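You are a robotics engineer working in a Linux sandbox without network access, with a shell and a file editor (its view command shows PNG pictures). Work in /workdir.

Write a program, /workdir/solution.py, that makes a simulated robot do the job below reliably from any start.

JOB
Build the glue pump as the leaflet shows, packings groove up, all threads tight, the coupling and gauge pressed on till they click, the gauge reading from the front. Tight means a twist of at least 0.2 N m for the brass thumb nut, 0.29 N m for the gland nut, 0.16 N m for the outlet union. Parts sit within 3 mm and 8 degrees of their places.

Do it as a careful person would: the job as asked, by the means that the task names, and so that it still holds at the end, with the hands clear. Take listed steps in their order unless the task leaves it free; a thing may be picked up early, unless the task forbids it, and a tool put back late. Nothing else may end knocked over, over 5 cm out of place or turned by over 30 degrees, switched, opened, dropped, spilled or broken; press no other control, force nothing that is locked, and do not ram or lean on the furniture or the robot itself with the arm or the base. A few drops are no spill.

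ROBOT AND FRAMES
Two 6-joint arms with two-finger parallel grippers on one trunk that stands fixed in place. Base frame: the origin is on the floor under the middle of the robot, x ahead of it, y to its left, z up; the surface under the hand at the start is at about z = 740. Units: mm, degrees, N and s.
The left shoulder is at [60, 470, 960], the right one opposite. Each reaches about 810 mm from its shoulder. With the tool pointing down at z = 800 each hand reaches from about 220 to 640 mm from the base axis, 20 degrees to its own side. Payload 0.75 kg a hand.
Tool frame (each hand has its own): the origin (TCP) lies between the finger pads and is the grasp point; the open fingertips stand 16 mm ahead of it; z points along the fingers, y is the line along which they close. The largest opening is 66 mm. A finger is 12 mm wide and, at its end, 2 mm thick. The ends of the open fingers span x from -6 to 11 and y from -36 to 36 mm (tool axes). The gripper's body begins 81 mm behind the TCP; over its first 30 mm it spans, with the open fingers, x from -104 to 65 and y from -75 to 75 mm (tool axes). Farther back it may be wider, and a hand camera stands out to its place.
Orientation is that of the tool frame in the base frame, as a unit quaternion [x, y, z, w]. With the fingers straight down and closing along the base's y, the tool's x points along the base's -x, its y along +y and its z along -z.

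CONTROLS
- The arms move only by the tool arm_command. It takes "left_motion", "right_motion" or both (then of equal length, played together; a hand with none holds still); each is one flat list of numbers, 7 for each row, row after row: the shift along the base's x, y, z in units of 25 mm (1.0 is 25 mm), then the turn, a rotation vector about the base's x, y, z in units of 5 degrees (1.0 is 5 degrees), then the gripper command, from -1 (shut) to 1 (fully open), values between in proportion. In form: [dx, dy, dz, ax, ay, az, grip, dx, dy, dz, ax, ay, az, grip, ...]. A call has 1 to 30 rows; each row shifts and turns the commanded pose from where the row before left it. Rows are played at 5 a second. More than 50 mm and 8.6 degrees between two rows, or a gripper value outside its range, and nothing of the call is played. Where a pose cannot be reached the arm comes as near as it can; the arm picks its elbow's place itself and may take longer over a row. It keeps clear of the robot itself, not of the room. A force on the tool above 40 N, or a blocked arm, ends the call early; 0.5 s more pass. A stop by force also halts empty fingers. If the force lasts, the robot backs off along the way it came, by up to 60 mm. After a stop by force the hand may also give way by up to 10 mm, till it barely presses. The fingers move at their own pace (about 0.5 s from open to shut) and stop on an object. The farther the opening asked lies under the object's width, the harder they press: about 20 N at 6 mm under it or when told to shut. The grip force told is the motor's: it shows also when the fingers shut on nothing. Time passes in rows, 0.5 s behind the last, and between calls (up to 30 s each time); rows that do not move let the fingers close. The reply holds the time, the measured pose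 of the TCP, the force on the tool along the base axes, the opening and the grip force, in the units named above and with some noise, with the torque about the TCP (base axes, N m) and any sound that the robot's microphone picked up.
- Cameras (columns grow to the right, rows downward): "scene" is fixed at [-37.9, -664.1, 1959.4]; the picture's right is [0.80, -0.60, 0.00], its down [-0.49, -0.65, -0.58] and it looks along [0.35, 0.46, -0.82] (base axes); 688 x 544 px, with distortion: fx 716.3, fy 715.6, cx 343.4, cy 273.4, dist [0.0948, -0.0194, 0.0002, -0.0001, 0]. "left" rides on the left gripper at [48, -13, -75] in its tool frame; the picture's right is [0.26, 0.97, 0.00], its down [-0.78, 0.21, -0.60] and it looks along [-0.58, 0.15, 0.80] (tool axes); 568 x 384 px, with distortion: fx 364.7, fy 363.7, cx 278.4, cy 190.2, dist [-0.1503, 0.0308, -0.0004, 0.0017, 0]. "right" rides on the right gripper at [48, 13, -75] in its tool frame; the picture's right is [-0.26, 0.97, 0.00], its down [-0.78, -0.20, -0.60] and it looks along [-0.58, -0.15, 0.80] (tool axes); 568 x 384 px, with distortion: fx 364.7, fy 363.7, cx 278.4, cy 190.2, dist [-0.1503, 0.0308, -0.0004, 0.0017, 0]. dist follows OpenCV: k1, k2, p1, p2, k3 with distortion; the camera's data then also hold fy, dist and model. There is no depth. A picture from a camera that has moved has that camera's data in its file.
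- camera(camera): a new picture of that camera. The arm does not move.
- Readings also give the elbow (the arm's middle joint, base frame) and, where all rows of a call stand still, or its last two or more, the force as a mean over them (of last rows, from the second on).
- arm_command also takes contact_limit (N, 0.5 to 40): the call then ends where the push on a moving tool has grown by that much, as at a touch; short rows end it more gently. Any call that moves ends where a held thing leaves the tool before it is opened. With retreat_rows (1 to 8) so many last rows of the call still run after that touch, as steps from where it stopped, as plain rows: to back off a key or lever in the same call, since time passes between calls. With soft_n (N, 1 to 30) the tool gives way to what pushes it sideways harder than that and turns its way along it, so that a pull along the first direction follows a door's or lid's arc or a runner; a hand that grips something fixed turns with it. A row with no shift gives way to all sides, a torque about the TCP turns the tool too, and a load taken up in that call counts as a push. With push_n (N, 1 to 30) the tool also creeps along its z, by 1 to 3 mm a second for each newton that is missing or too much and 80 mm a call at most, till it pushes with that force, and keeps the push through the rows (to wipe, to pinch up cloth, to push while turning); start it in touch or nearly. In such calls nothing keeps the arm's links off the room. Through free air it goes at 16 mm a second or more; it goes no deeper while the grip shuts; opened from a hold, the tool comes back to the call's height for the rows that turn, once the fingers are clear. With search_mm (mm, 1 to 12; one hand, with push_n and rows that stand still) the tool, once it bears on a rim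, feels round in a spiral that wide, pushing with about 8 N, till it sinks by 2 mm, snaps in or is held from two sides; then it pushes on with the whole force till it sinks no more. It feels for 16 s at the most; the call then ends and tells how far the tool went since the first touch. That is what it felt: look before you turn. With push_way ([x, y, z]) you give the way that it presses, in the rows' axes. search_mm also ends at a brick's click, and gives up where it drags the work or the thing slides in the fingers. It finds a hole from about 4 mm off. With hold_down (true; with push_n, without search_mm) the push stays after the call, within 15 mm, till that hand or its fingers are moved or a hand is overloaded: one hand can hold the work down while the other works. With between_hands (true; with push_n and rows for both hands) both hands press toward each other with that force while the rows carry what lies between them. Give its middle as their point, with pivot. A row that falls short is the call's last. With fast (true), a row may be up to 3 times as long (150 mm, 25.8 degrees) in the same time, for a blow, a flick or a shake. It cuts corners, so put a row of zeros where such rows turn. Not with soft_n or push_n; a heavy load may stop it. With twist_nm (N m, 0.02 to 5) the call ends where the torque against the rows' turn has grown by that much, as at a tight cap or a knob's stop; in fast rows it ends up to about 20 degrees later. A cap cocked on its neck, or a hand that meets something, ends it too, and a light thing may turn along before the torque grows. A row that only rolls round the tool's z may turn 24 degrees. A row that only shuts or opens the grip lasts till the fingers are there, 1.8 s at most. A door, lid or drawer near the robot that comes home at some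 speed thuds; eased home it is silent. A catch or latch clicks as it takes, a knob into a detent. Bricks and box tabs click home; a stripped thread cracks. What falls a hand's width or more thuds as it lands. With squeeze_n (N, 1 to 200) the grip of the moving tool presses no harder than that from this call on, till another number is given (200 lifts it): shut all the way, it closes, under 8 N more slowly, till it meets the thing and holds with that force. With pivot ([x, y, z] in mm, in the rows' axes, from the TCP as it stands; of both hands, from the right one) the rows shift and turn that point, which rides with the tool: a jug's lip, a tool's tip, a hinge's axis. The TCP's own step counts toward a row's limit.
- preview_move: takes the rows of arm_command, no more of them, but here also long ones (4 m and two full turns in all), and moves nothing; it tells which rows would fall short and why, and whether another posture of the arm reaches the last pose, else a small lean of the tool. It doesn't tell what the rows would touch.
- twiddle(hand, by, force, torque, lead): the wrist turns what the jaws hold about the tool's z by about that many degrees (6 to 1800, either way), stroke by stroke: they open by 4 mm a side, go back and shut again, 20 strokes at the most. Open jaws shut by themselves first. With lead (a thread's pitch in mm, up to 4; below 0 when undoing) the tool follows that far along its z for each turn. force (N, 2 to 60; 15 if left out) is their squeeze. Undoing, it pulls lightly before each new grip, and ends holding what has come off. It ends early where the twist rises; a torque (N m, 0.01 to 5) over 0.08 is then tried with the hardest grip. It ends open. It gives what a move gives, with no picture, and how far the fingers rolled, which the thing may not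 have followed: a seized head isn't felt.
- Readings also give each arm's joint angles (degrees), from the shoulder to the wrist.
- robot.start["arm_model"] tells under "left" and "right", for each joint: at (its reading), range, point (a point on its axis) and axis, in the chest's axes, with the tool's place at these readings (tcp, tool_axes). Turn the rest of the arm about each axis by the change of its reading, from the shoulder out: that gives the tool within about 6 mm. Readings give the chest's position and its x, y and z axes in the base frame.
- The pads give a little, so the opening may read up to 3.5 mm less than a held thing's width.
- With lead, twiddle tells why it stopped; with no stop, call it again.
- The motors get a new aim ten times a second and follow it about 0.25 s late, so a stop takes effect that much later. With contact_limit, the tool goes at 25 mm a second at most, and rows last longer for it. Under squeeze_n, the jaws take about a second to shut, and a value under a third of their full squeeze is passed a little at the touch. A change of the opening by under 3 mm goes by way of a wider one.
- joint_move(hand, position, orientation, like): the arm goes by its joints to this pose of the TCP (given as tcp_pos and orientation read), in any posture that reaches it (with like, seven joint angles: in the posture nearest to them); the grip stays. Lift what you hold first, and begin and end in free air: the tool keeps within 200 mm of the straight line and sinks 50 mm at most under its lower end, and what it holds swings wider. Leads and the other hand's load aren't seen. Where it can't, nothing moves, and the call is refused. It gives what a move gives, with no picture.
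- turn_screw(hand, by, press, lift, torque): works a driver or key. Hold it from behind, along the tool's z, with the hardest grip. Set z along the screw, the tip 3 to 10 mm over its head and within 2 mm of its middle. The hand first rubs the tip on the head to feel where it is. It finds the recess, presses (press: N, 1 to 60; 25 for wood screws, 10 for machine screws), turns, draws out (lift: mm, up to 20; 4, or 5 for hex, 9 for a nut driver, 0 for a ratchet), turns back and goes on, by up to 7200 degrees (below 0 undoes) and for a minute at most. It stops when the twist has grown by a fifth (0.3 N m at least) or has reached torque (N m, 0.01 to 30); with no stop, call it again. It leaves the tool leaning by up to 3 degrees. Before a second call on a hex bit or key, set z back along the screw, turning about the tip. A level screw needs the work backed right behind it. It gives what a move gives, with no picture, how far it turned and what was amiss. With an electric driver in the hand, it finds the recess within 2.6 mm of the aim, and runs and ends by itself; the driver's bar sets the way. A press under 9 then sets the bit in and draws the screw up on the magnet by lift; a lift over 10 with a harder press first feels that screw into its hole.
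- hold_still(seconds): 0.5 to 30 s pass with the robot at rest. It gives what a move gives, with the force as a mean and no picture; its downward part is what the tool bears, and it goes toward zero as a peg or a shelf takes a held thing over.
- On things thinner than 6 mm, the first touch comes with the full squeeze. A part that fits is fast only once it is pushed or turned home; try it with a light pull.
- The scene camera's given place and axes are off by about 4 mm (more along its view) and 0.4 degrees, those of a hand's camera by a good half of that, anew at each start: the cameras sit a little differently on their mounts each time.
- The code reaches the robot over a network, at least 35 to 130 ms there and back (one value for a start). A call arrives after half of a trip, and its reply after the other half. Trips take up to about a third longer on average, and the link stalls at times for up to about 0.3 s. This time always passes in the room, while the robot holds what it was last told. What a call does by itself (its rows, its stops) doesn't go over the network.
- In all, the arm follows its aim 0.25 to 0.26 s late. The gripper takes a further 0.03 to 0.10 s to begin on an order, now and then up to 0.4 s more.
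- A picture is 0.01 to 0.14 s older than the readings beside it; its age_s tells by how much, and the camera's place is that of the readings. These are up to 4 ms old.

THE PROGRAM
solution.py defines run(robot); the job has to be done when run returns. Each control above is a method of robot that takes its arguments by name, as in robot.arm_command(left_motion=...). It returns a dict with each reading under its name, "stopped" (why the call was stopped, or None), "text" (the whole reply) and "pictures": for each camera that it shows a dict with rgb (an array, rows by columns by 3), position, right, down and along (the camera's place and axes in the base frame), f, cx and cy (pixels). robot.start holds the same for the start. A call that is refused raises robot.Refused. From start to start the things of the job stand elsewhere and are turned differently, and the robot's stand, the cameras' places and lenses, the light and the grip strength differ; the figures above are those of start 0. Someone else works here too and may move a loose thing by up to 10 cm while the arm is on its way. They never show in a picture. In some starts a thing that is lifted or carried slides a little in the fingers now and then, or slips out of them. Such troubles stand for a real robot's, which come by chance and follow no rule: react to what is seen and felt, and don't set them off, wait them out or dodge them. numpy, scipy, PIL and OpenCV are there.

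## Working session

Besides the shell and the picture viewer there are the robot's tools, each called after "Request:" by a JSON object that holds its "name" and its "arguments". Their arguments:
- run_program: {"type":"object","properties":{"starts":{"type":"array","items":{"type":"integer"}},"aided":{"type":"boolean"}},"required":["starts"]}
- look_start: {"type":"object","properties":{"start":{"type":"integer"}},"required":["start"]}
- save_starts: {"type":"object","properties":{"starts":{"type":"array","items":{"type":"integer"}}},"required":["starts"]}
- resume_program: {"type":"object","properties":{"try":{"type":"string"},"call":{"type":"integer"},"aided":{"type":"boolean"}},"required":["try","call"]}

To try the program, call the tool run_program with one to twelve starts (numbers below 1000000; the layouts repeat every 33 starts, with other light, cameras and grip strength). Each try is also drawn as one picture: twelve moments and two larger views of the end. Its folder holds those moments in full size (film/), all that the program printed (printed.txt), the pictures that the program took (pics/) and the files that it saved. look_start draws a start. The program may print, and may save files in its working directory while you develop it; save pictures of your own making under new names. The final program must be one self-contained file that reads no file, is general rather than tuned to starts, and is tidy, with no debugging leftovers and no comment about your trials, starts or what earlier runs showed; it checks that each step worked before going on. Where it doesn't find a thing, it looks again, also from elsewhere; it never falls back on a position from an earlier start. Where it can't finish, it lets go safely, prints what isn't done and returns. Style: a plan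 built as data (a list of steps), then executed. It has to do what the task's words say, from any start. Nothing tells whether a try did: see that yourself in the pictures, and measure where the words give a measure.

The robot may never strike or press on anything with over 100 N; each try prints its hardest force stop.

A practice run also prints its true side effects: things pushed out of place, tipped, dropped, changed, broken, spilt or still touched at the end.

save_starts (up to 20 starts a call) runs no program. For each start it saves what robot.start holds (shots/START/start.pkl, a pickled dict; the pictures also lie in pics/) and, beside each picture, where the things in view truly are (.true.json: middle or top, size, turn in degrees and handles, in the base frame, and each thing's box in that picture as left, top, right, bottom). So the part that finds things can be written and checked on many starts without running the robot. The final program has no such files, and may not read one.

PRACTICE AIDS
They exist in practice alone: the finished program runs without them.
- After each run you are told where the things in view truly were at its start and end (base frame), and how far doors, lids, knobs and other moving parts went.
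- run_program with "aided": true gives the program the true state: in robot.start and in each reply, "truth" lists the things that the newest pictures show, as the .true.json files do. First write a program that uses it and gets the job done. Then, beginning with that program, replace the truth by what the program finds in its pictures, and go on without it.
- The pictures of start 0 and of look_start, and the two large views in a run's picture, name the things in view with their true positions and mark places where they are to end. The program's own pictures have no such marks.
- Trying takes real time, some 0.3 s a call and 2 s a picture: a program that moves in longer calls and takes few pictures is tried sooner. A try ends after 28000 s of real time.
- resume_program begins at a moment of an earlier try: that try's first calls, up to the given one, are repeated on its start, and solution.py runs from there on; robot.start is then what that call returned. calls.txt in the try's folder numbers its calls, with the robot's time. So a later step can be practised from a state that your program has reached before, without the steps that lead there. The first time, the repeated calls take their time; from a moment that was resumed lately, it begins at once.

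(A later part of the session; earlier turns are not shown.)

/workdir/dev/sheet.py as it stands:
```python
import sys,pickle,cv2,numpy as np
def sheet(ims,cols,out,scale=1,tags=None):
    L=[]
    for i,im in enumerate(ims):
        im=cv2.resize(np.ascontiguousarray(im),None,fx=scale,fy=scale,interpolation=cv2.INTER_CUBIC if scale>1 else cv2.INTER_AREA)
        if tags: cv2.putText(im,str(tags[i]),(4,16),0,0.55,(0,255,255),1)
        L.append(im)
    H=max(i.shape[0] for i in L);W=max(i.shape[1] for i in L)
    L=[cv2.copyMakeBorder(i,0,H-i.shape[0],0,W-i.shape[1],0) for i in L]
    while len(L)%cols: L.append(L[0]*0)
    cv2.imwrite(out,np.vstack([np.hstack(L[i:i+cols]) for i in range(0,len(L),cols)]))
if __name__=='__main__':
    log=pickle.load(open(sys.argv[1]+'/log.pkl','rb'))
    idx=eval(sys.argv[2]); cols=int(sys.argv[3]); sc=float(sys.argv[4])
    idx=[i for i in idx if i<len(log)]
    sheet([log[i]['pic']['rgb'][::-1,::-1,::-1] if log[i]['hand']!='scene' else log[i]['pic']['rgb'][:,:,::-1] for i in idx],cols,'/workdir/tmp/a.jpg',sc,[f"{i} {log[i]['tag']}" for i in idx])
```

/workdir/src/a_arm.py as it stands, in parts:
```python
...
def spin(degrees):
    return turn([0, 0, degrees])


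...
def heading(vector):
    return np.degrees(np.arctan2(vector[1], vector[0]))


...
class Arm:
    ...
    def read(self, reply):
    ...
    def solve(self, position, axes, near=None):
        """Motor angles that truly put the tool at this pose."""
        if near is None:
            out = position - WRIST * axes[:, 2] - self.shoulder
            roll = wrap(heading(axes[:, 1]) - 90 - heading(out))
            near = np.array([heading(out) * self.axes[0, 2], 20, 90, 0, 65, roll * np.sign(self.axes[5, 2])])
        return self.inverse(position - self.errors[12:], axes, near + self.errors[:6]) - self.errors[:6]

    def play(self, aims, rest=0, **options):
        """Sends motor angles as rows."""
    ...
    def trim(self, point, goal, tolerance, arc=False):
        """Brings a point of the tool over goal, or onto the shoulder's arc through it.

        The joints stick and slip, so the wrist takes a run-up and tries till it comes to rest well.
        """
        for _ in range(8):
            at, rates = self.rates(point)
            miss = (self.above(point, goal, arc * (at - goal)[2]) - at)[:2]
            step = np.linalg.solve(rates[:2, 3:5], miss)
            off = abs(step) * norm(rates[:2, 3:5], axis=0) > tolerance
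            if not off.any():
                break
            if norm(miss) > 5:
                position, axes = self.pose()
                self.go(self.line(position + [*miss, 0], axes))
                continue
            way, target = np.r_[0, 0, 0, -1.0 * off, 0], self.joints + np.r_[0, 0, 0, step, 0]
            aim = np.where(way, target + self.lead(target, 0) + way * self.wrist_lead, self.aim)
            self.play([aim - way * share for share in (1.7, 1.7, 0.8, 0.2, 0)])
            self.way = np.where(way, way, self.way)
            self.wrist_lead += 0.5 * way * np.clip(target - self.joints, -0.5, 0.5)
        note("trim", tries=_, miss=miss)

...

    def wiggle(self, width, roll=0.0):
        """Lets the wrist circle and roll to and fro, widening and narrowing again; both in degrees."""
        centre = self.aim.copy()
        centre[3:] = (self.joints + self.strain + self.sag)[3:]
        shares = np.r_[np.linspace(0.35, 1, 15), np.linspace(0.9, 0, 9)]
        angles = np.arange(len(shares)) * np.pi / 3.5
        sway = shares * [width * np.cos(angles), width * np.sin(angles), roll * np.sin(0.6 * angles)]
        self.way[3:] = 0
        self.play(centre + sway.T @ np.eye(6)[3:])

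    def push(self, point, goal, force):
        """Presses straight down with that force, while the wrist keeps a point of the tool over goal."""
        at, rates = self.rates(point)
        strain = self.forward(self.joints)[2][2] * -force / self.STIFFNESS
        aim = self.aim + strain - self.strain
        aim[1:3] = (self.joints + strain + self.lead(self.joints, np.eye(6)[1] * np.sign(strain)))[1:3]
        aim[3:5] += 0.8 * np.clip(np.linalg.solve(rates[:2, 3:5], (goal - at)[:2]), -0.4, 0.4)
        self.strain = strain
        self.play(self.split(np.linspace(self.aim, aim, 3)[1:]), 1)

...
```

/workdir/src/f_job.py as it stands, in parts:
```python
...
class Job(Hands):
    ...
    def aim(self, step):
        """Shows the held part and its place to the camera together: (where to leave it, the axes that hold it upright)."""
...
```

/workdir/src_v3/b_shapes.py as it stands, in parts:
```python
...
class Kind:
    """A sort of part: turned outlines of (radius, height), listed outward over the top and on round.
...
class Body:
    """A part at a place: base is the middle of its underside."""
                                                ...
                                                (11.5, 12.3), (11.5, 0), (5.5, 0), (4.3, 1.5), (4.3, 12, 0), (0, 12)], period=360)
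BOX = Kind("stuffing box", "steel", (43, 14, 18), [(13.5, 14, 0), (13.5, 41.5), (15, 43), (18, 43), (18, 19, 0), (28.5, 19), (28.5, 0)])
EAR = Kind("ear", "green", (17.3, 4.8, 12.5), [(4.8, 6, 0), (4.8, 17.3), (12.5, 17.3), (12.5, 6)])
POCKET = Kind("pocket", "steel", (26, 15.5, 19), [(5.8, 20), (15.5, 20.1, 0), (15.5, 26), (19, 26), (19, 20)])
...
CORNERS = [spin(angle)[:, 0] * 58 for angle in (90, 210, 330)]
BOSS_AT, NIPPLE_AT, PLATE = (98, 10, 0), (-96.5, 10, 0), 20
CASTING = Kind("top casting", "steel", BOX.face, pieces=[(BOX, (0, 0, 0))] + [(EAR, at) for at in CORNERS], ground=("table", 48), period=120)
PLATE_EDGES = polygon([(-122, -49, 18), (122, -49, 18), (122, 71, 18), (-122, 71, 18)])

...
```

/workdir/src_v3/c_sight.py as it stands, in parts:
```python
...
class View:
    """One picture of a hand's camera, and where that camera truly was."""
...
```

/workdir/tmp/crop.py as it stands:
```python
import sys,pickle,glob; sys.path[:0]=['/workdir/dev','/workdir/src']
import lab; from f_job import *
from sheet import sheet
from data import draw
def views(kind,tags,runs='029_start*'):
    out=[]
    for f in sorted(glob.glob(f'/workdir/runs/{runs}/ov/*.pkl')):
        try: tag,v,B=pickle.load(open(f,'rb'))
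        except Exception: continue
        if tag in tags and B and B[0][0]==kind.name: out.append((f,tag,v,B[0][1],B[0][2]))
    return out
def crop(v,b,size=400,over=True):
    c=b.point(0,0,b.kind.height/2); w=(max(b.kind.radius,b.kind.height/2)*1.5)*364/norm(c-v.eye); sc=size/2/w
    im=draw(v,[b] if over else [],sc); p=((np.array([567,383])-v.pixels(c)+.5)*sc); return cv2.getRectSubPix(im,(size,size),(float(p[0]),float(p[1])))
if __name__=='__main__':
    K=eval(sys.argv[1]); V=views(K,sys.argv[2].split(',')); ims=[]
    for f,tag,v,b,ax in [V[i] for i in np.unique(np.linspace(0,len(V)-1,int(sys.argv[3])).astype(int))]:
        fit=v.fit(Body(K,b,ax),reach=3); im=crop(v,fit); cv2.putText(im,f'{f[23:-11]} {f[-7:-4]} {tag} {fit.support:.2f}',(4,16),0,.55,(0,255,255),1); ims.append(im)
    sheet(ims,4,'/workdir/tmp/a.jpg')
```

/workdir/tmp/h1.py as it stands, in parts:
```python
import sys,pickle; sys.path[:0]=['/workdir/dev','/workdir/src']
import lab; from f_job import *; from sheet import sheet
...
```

View /workdir/tmp/a.jpg

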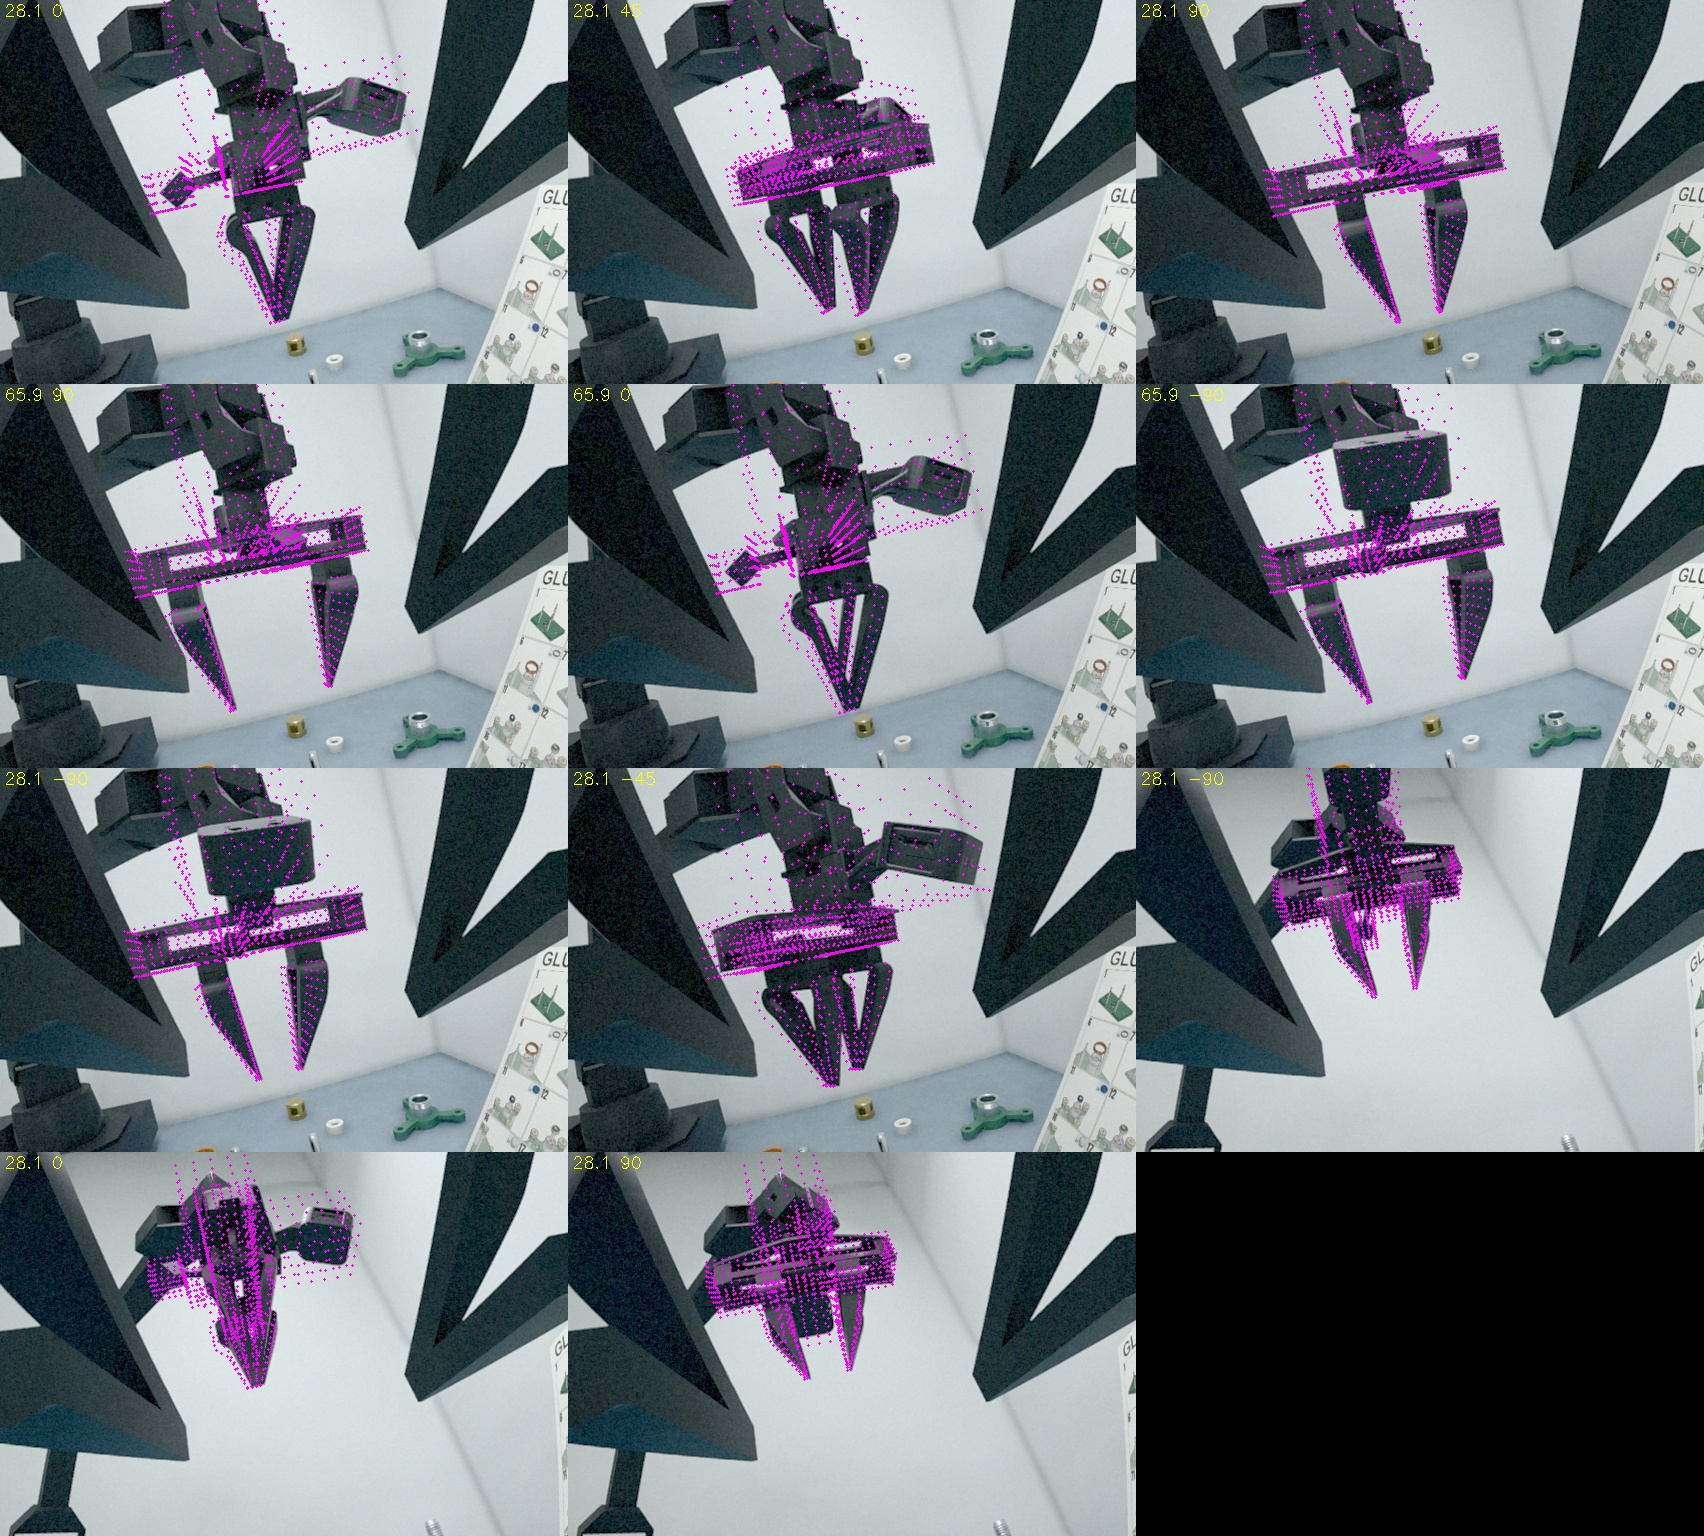

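View /workdir/tmp/b.jpg

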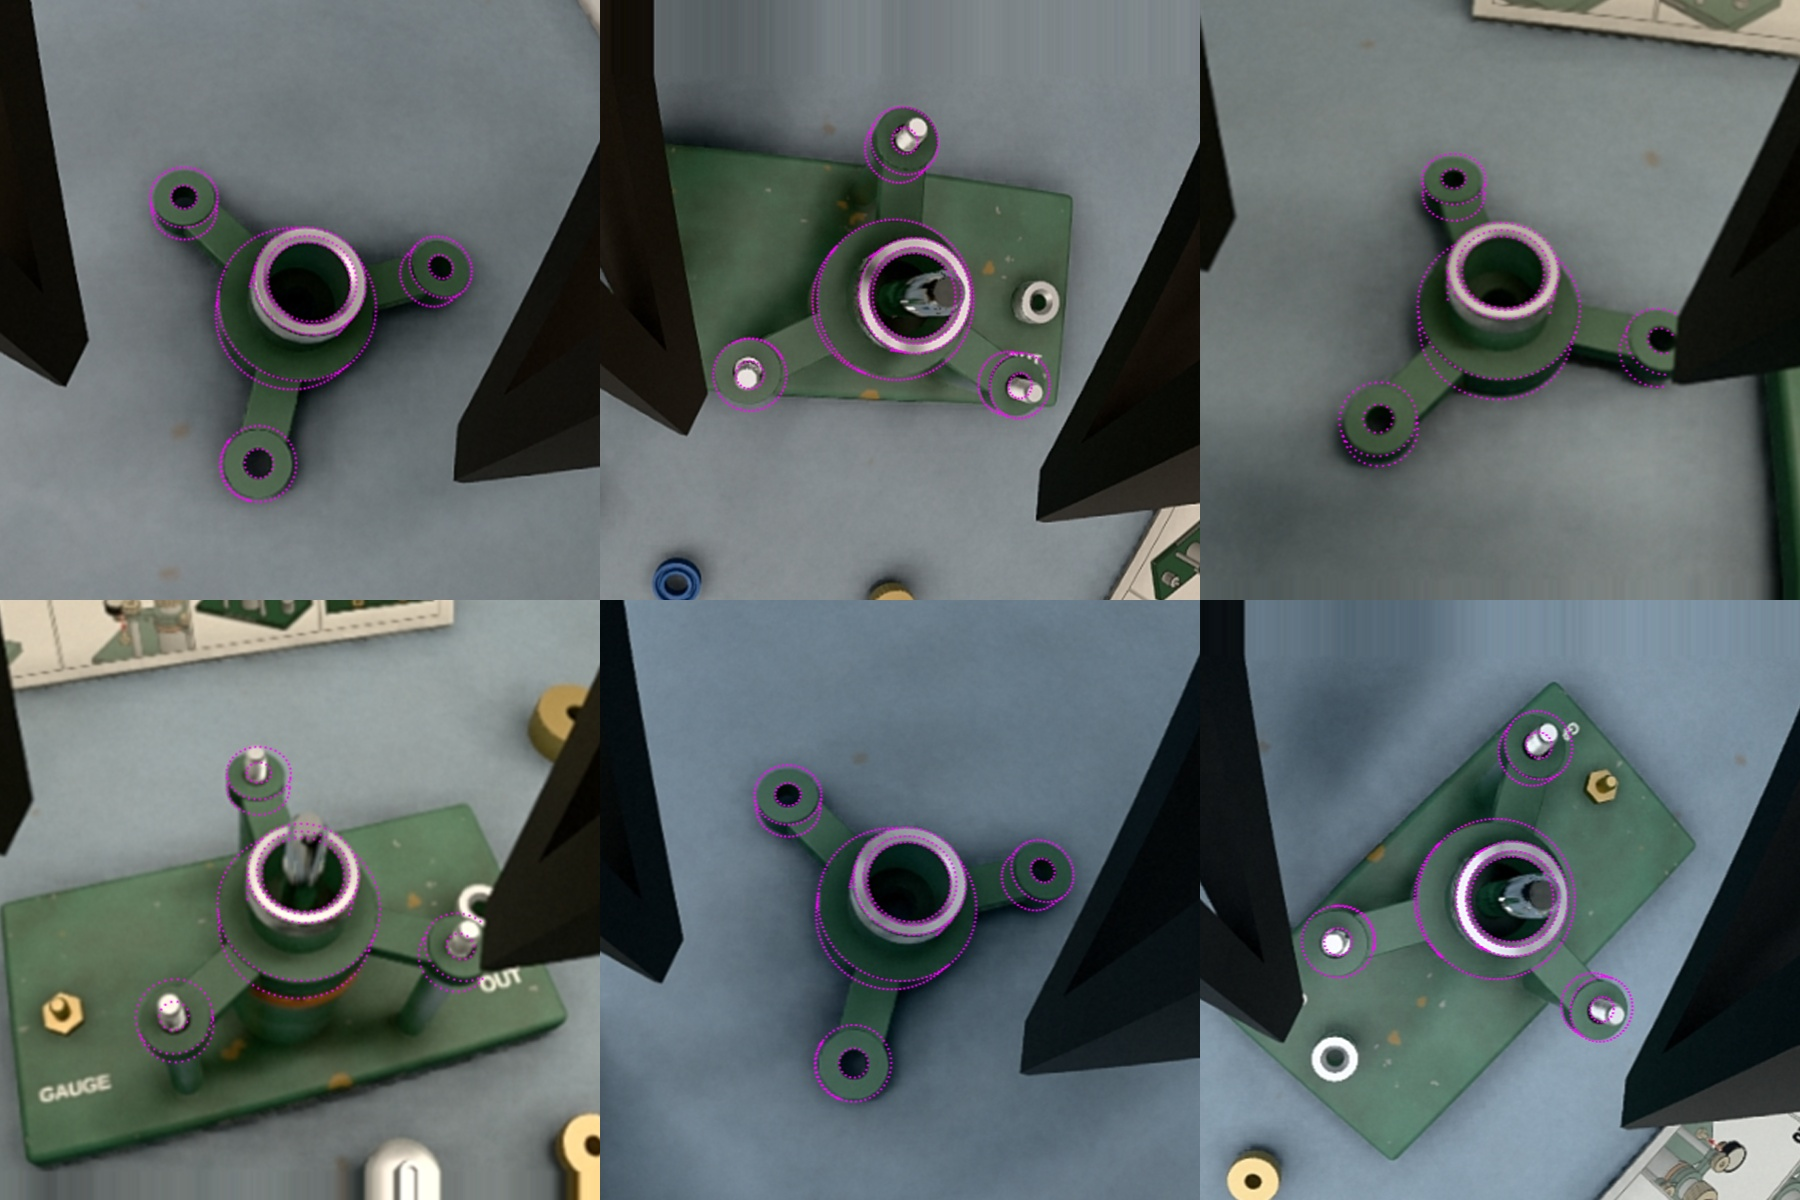

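```bash
cd /workdir; cat > tmp/e2.py <<'EOF'
import sys; sys.path[:0]=['/workdir/tmp']
from crop import *
View.picture=property(lambda s:s.__dict__['pic'] if 'pic' in s.__dict__ else cv2.GaussianBlur(s.rgb.astype(np.float32),(0,0),.7))
V=[x for x in views(CASTING,['pick','inspect'],'033_start*') if 'start28' not in x[0]][::2][:5]+views(CASTING,['inspect'],'033_start*')[:4]
for f,tag,v,b,ax in V: v.__dict__['pic']=v.picture
def make(r,top,bot,hole,half,az,R,hub,hz,bi,bo,ch,bt):
    box=Kind('b','steel',(43,14,18),[(bi,14,0),(bi,bt-1.5),(ch,bt),(bo,bt),(bo,hz,0),(hub,hz),(hub,0)])
    ear=Kind('e','green',(17,4,12),[(hole,bot,0),(hole,top),(r,top),(r,bot)])
    lines=[(*spin(a)@[30,s*half,az],*spin(a)@[R-r+1,s*half,az]) for a in(90,210,330) for s in(-1,1)]
    return Kind('c','steel',box.face,pieces=[(box,(0,0,0))]+[(ear,spin(a)[:,0]*R) for a in(90,210,330)],lines=lines,ground=('table',48))
p=[11,17.3,6,4.6,8,15,58,28.3,19,13.5,18,15,43]; steps=[.25,.5,.7,.15,.3,1,.2,.2,.5,.2,.15,.2,0]
def score(p,show=False):
    k=make(*p); F=[v.fit(Body(k,b,ax),doubt=(4,4,1.5,.01,.01,2)) for f,tag,v,b,ax in V]
    if show: print(' '.join(f'{x.support:.2f}' for x in F)); return F
    return np.mean([x.support for x in F])
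print(score(p))
for it in range(2):
    for i,d in enumerate(steps):
        if d: p[i]=round(max([p[i]+k*d for k in(-2,-1,0,1,2)],key=lambda x:score(p[:i]+[x]+p[i+1:])),2)
    print(p,round(score(p),3),flush=True)
F=score(p,True); sheet([crop(v,x,600) for (f,tag,v,b,ax),x in zip(V,F)][2:8],3,'/workdir/tmp/b.jpg'); print([round(x.base[2]-740,1) for x in F])
EOF
OMP_NUM_THREADS=1 timeout 550 python3 tmp/e2.py
```

```text
0.5577891421532567
[11.25, 16.8, 6.0, 4.9, 7.7, 15, 58.4, 28.1, 18.0, 13.7, 18.0, 15.0, 43] 0.604
[11.25, 16.8, 6.0, 4.9, 7.7, 15, 58.4, 28.1, 17.0, 13.7, 18.0, 15.0, 43] 0.611
0.65 0.65 0.61 0.68 0.64 0.55 0.62 0.51 0.57
[np.float64(-0.7), np.float64(-1.2), np.float64(-0.1), np.float64(-0.2), np.float64(-0.8), np.float64(89.4), np.float64(88.8), np.float64(88.3), np.float64(88.6)]
```

```bash
cd /workdir; cat > dev/ed.py <<'EOF'
W='/workdir/src/d_world.py'; H='/workdir/src/e_hands.py'; A='/workdir/src/a_arm.py'; J='/workdir/src/f_job.py'; B='/workdir/src/b_shapes.py'; C='/workdir/src/c_sight.py'
def sub(path, old, new, count=1):
    s=open(path).read(); assert s.count(old)==count,(path,old,s.count(old)); open(path,'w').write(s.replace(old,new))
def between(path, start, end, new):
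    s=open(path).read(); assert s.count(start)==1,(path,start,s.count(start)); i=s.index(start); j=s.index(end,i+1); open(path,'w').write(s[:i]+new+s[j:])
EOF
python3 - <<'EOF'
import sys; sys.path[:0]=['/workdir/dev']
from ed import *
sub(B,'[(13.5, 14, 0), (13.5, 41.5), (15, 43), (18, 43), (18, 19, 0), (28.5, 19), (28.5, 0)]','[(13.7, 14, 0), (13.7, 41.5), (15, 43), (18, 43), (18, 17, 0), (28.1, 17), (28.1, 0)]')
sub(B,'(17.3, 4.8, 12.5), [(4.8, 6, 0), (4.8, 17.3), (12.5, 17.3), (12.5, 6)]','(17.2, 4.9, 11.2), [(4.9, 6, 0), (4.9, 17.2), (11.2, 17.2), (11.2, 6)]')
sub(B,'''CASTING = Kind("top casting", "steel", BOX.face, pieces=[(BOX, (0, 0, 0))] + [(EAR, at) for at in CORNERS], ground=("table", 48), period=120)
''','''CASTING = Kind("top casting", "steel", BOX.face, pieces=[(BOX, (0, 0, 0))] + [(EAR, at) for at in CORNERS], ground=("table", 48), period=120,
               lines=[np.array([(30, side, 15), (48, side, 15)]) @ spin(heading(at)).T for at in CORNERS for side in (-7.7, 7.7)])
''')
# wiggle centred on the goal
between(A,'    def wiggle(','    def push(','''    def correction(self, point, goal, most):
        """The turns of the wrist, so many degrees at the most, that bring a point of the tool over goal."""
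        at, rates = self.rates(point)
        return np.clip(np.linalg.solve(rates[:2, 3:5], (goal - at)[:2]), -most, most)

    def wiggle(self, point, goal, width, roll=0.0):
        """Lets a point of the tool circle round goal and roll to and fro, widening and narrowing again; both in degrees."""
        centre = self.aim.copy()
        centre[3:] = (self.joints + self.strain + self.sag)[3:] + [*self.correction(point, goal, 1), 0]
        shares = np.r_[np.linspace(0.35, 1, 15), np.linspace(0.9, 0, 9)]
        angles = np.arange(len(shares)) * np.pi / 3.5
        sway = shares * [width * np.cos(angles), width * np.sin(angles), roll * np.sin(0.6 * angles)]
        self.way[3:] = 0
        self.play(centre + sway.T @ np.eye(6)[3:])

''')
sub(A,'''        at, rates = self.rates(point)
        strain = self.forward''','''        strain = self.forward''')
sub(A,'''0.8 * np.clip(np.linalg.solve(rates[:2, 3:5], (goal - at)[:2]), -0.4, 0.4)''','''0.8 * self.correction(point, goal, 0.4)''')
EOF
grep -n "hook" runs/033_start*/notes.txt | cut -c1-150; grep -h "gasket" runs/033_start*/notes.txt | grep inspect | cut -c1-330
```

```text
runs/033_start0/notes.txt:77:189 hook  d=[ 0.0 -3.5 -1.2] F=[ 1.2 -1.0  5.9] op=5.20
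runs/033_start0/notes.txt:78:190 hook  d=[ 1.2 -0.7 -1.3] F=[ 18.6 -27.2  -3.0] op=5.20
runs/033_start0/notes.txt:79:191 hook  d=[-0.0  0.3 -0.7] F=[ 16.6 -23.0  -1.6] op=5.10
runs/033_start12/notes.txt:81:184 hook  d=[ 2.3  2.0 -2.8] F=[ 3.5 -1.9  5.6] op=3.50
runs/033_start12/notes.txt:82:185 hook  d=[-1.1  1.0 -4.3] F=[ 18.4 -14.8  -2.9] op=3.50
runs/033_start12/notes.txt:83:186 hook  d=[-0.4  1.2 -2.3] F=[ 16.8 -14.7  -1.3] op=3.50
runs/033_start13/notes.txt:77:177 hook  d=[ 4.4  0.5 -0.6] F=[ 4.8 -3.7  5.4] op=5.10
runs/033_start13/notes.txt:78:178 hook  d=[-0.1 -0.7  2.9] F=[ 19.7 -21.5  -3.5] op=5.10
runs/033_start13/notes.txt:79:179 hook  d=[-0.0 -0.6  0.9] F=[ 16.9 -20.4  -3.9] op=5.10
runs/033_start13/notes.txt:84:192 hook  d=[ 3.2  0.1 -2.3] F=[ 4.7 -5.1  6.3] op=5.10
runs/033_start13/notes.txt:85:193 hook  d=[-0.7 -0.5  2.1] F=[ 20.1 -21.2  -3.3] op=5.10
runs/033_start13/notes.txt:86:194 hook  d=[-0.8 -0.5  0.7] F=[ 17.3 -19.7  -2.6] op=5.10
runs/033_start19/notes.txt:76:195 hook  d=[ 2.7  2.5 -2.1] F=[ 3.1 -2.5  5.7] op=5.10
runs/033_start19/notes.txt:77:196 hook  d=[0.1 0.5 0.2] F=[ 15.5 -17.1  -4.0] op=5.10
runs/033_start19/notes.txt:78:197 hook  d=[-1.0 -1.3 -0.6] F=[ 14.8 -17.8  -3.2] op=5.10
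runs/033_start24/notes.txt:76:189 hook  d=[ 4.5 -0.8  2.3] F=[ 23.2 -18.7  -2.5] op=5.10
runs/033_start24/notes.txt:77:190 hook  d=[ 0.4 -2.3  1.7] F=[ 9.5 -8.2 -4.9] op=5.10
runs/033_start24/notes.txt:78:191 hook  d=[-0.4 -0.6  0.4] F=[ 21.0 -16.9  -3.6] op=5.10
runs/033_start24/notes.txt:83:204 hook  d=[4.7 0.0 3.9] F=[ 20.0 -16.8  -3.0] op=5.10
runs/033_start24/notes.txt:84:205 hook  d=[ 0.8 -2.4  4.1] F=[12.4 -9.2 -3.7] op=5.10
runs/033_start24/notes.txt:85:206 hook  d=[ 0.6 -2.6  0.4] F=[ 19.9 -17.1  -3.1] op=5.10
runs/033_start27/notes.txt:102:237 hook  d=[ 3.6  0.3 -0.2] F=[ 2.8 -4.5  6.9] op=3.80
runs/033_start27/notes.txt:103:238 hook  d=[ 1.9 -1.3  0.6] F=[ 13.9 -13.5  -3.2] op=3.80
runs/033_start27/notes.txt:104:239 hook  d=[ 0.9 -1.9  1.7] F=[ 12.8 -15.9   0.1] op=3.80
runs/033_start27/notes.txt:109:249 hook  d=[ 4.1 -0.6  0.3] F=[ 4.4 -3.6  6.8] op=3.80
runs/033_start27/notes.txt:110:250 hook  d=[ 2.4 -1.6  0.9] F=[ 15.6 -15.6  -2.4] op=3.80
runs/033_start27/notes.txt:111:251 hook  d=[ 0.5 -3.7  0.7] F=[ 11.2 -13.6  -4.2] op=3.80
runs/033_start28/notes.txt:78:176 hook  d=[-1.3 -4.4  1.4] F=[ 13.4 -17.2  -4.3] op=4.30
runs/033_start28/notes.txt:79:177 hook  d=[0.6 0.3 1.7] F=[ 20.8 -27.6  -1.9] op=4.30
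runs/033_start28/notes.txt:80:178 hook  d=[0.4 0.7 0.4] F=[ 14.1 -17.1  -2.9] op=4.30
runs/033_start28/notes.txt:85:183 hook  d=[-0.8 -2.1 -4.0] F=[-0.7  2.3  4.7] op=4.30
runs/033_start28/notes.txt:86:184 hook  d=[-0.9 -0.1  0.4] F=[ 20.9 -26.9  -2.6] op=4.30
runs/033_start28/notes.txt:87:185 hook  d=[ 0.5  0.9 -0.5] F=[ 17.1 -21.7  -3.2] op=4.30
runs/033_start3/notes.txt:78:196 hook  d=[ 3.0 -1.4 -2.9] F=[ 10.7 -10.1   4.0] op=5.00
runs/033_start3/notes.txt:79:197 hook  d=[-0.7  2.0 -1.8] F=[ 20.7 -21.6  -1.9] op=5.00
runs/033_start3/notes.txt:80:198 hook  d=[ 0.1  1.6 -1.0] F=[ 16.6 -18.0  -1.8] op=5.00
runs/033_start8/notes.txt:96:229 hook  d=[ 3.3  1.1 -1.5] F=[ 5.4 -2.5  6.1] op=4.00
runs/033_start8/notes.txt:97:230 hook  d=[-0.9  0.1 -3.3] F=[ 22.4 -12.8  -3.1] op=4.30
runs/033_start8/notes.txt:98:231 hook  d=[-0.3 -0.3 -2.1] F=[ 18.3 -12.7  -0.8] op=4.00
196 inspect [gasket [433.9   2.3 822.4] s0.67 v0.65] [pump foot [433.9   2.3 740.0] s0.00 v0.00] d=[-0.0  0.0  0.4] tilt=0.41 all=0.64@-0 0.64@0 0.67@0 0.34@10 0.34@10 0.35@11 0.22@18 0.22@18 0.16@22 truth=gasket(434,0,86 t0 y22) #20
190 inspect [gasket [407.7 135.3 821.9] s0.62 v0.69] [pump foot [407.7 135.3 740.0] s0.00 v0.00] d=[-0.0 -0.0 -0.1] tilt=0.26 all=0.58@-0 0.62@-0 0.41@6 0.40@7 0.28@11 0.31@13 0.22@18 0.19@19 0.16@24 truth=gasket(406,135,86 t0 y-142) #21
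198 inspect [gasket [408.8 118.7 821.3] s0.70 v0.57] [pump foot [408.4 119.2 740.0] s0.00 v0.00] d=[ 0.4 -0.5 -0.7] tilt=0.17 all=0.66@-1 0.70@-1 0.70@-1 0.35@8 0.35@9 0.27@11 0.21@18 0.18@19 0.17@24 truth=gasket(409,116,86 t0 y99) #22
201 inspect [gasket [379.8 102.0 825.1] s0.37 v0.70] [pump foot [380.0 102.2 740.0] s0.00 v0.00] d=[-0.2 -0.2  3.1] tilt=2.95 all=0.25@-2 0.37@3 0.34@4 0.25@8 0.23@11 0.25@15 0.22@18 0.19@20 0.19@24 truth=gasket(383,98,95 t19 y-5) #20
210 inspect [gasket [495.7 102.6 819.0] s0.45 v0.68] [pump foot [495.7 102.6 740.0] s0.00 v0.00] d=[ 0.0 -0.1 -3.0] tilt=1.16 all=0.45@-3 0.40@3 0.40@4 0.39@6 0.40@11 0.32@13 0.34@17 0.26@19 0.20@23 truth=gasket(498,98,94 t18 y-136) #22
256 inspect [gasket [353.6 116.3 822.8] s0.47 v0.69] [pump foot [353.8 116.2 740.0] s0.00 v0.00] d=[-0.3  0.1  0.8] tilt=1.61 all=0.47@-1 0.47@1 0.40@5 0.33@9 0.32@11 0.29@14 0.29@18 0.27@22 0.22@24 truth=gasket(360,108,95 t21 y-51) #31
189 inspect [gasket [455.8  24.1 829.6] s0.58 v0.83] [pump foot [455.4  24.1 740.0] s0.00 v0.00] d=[ 0.5 -0.0  7.6] tilt=5.80 all=0.42@-2 0.42@7 0.58@8 0.42@7 0.42@10 0.24@15 0.24@19 0.28@19 0.20@25 truth=gasket(457,16,93 t16 y149) #22
203 inspect [gasket [433.5  56.5 822.1] s0.65 v0.69] [pump foot [433.9  56.4 740.0] s0.00 v0.00] d=[-0.4  0.1  0.1] tilt=0.35 all=0.65@0 0.65@0 0.34@5 0.35@7 0.25@10 0.28@12 0.17@17 0.14@20 0.10@24 truth=gasket(431,55,86 t0 y-51) #20
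235 inspect [gasket [464.9 189.7 822.2] s0.69 v0.69] [pump foot [464.7 189.9 740.0] s0.00 v0.00] d=[ 0.2 -0.1  0.2] tilt=0.41 all=0.69@0 0.69@0 0.38@5 0.33@8 0.26@12 0.28@13 0.19@18 0.16@21 0.19@23 truth=gasket(469,190,86 t0 y104) #24
```

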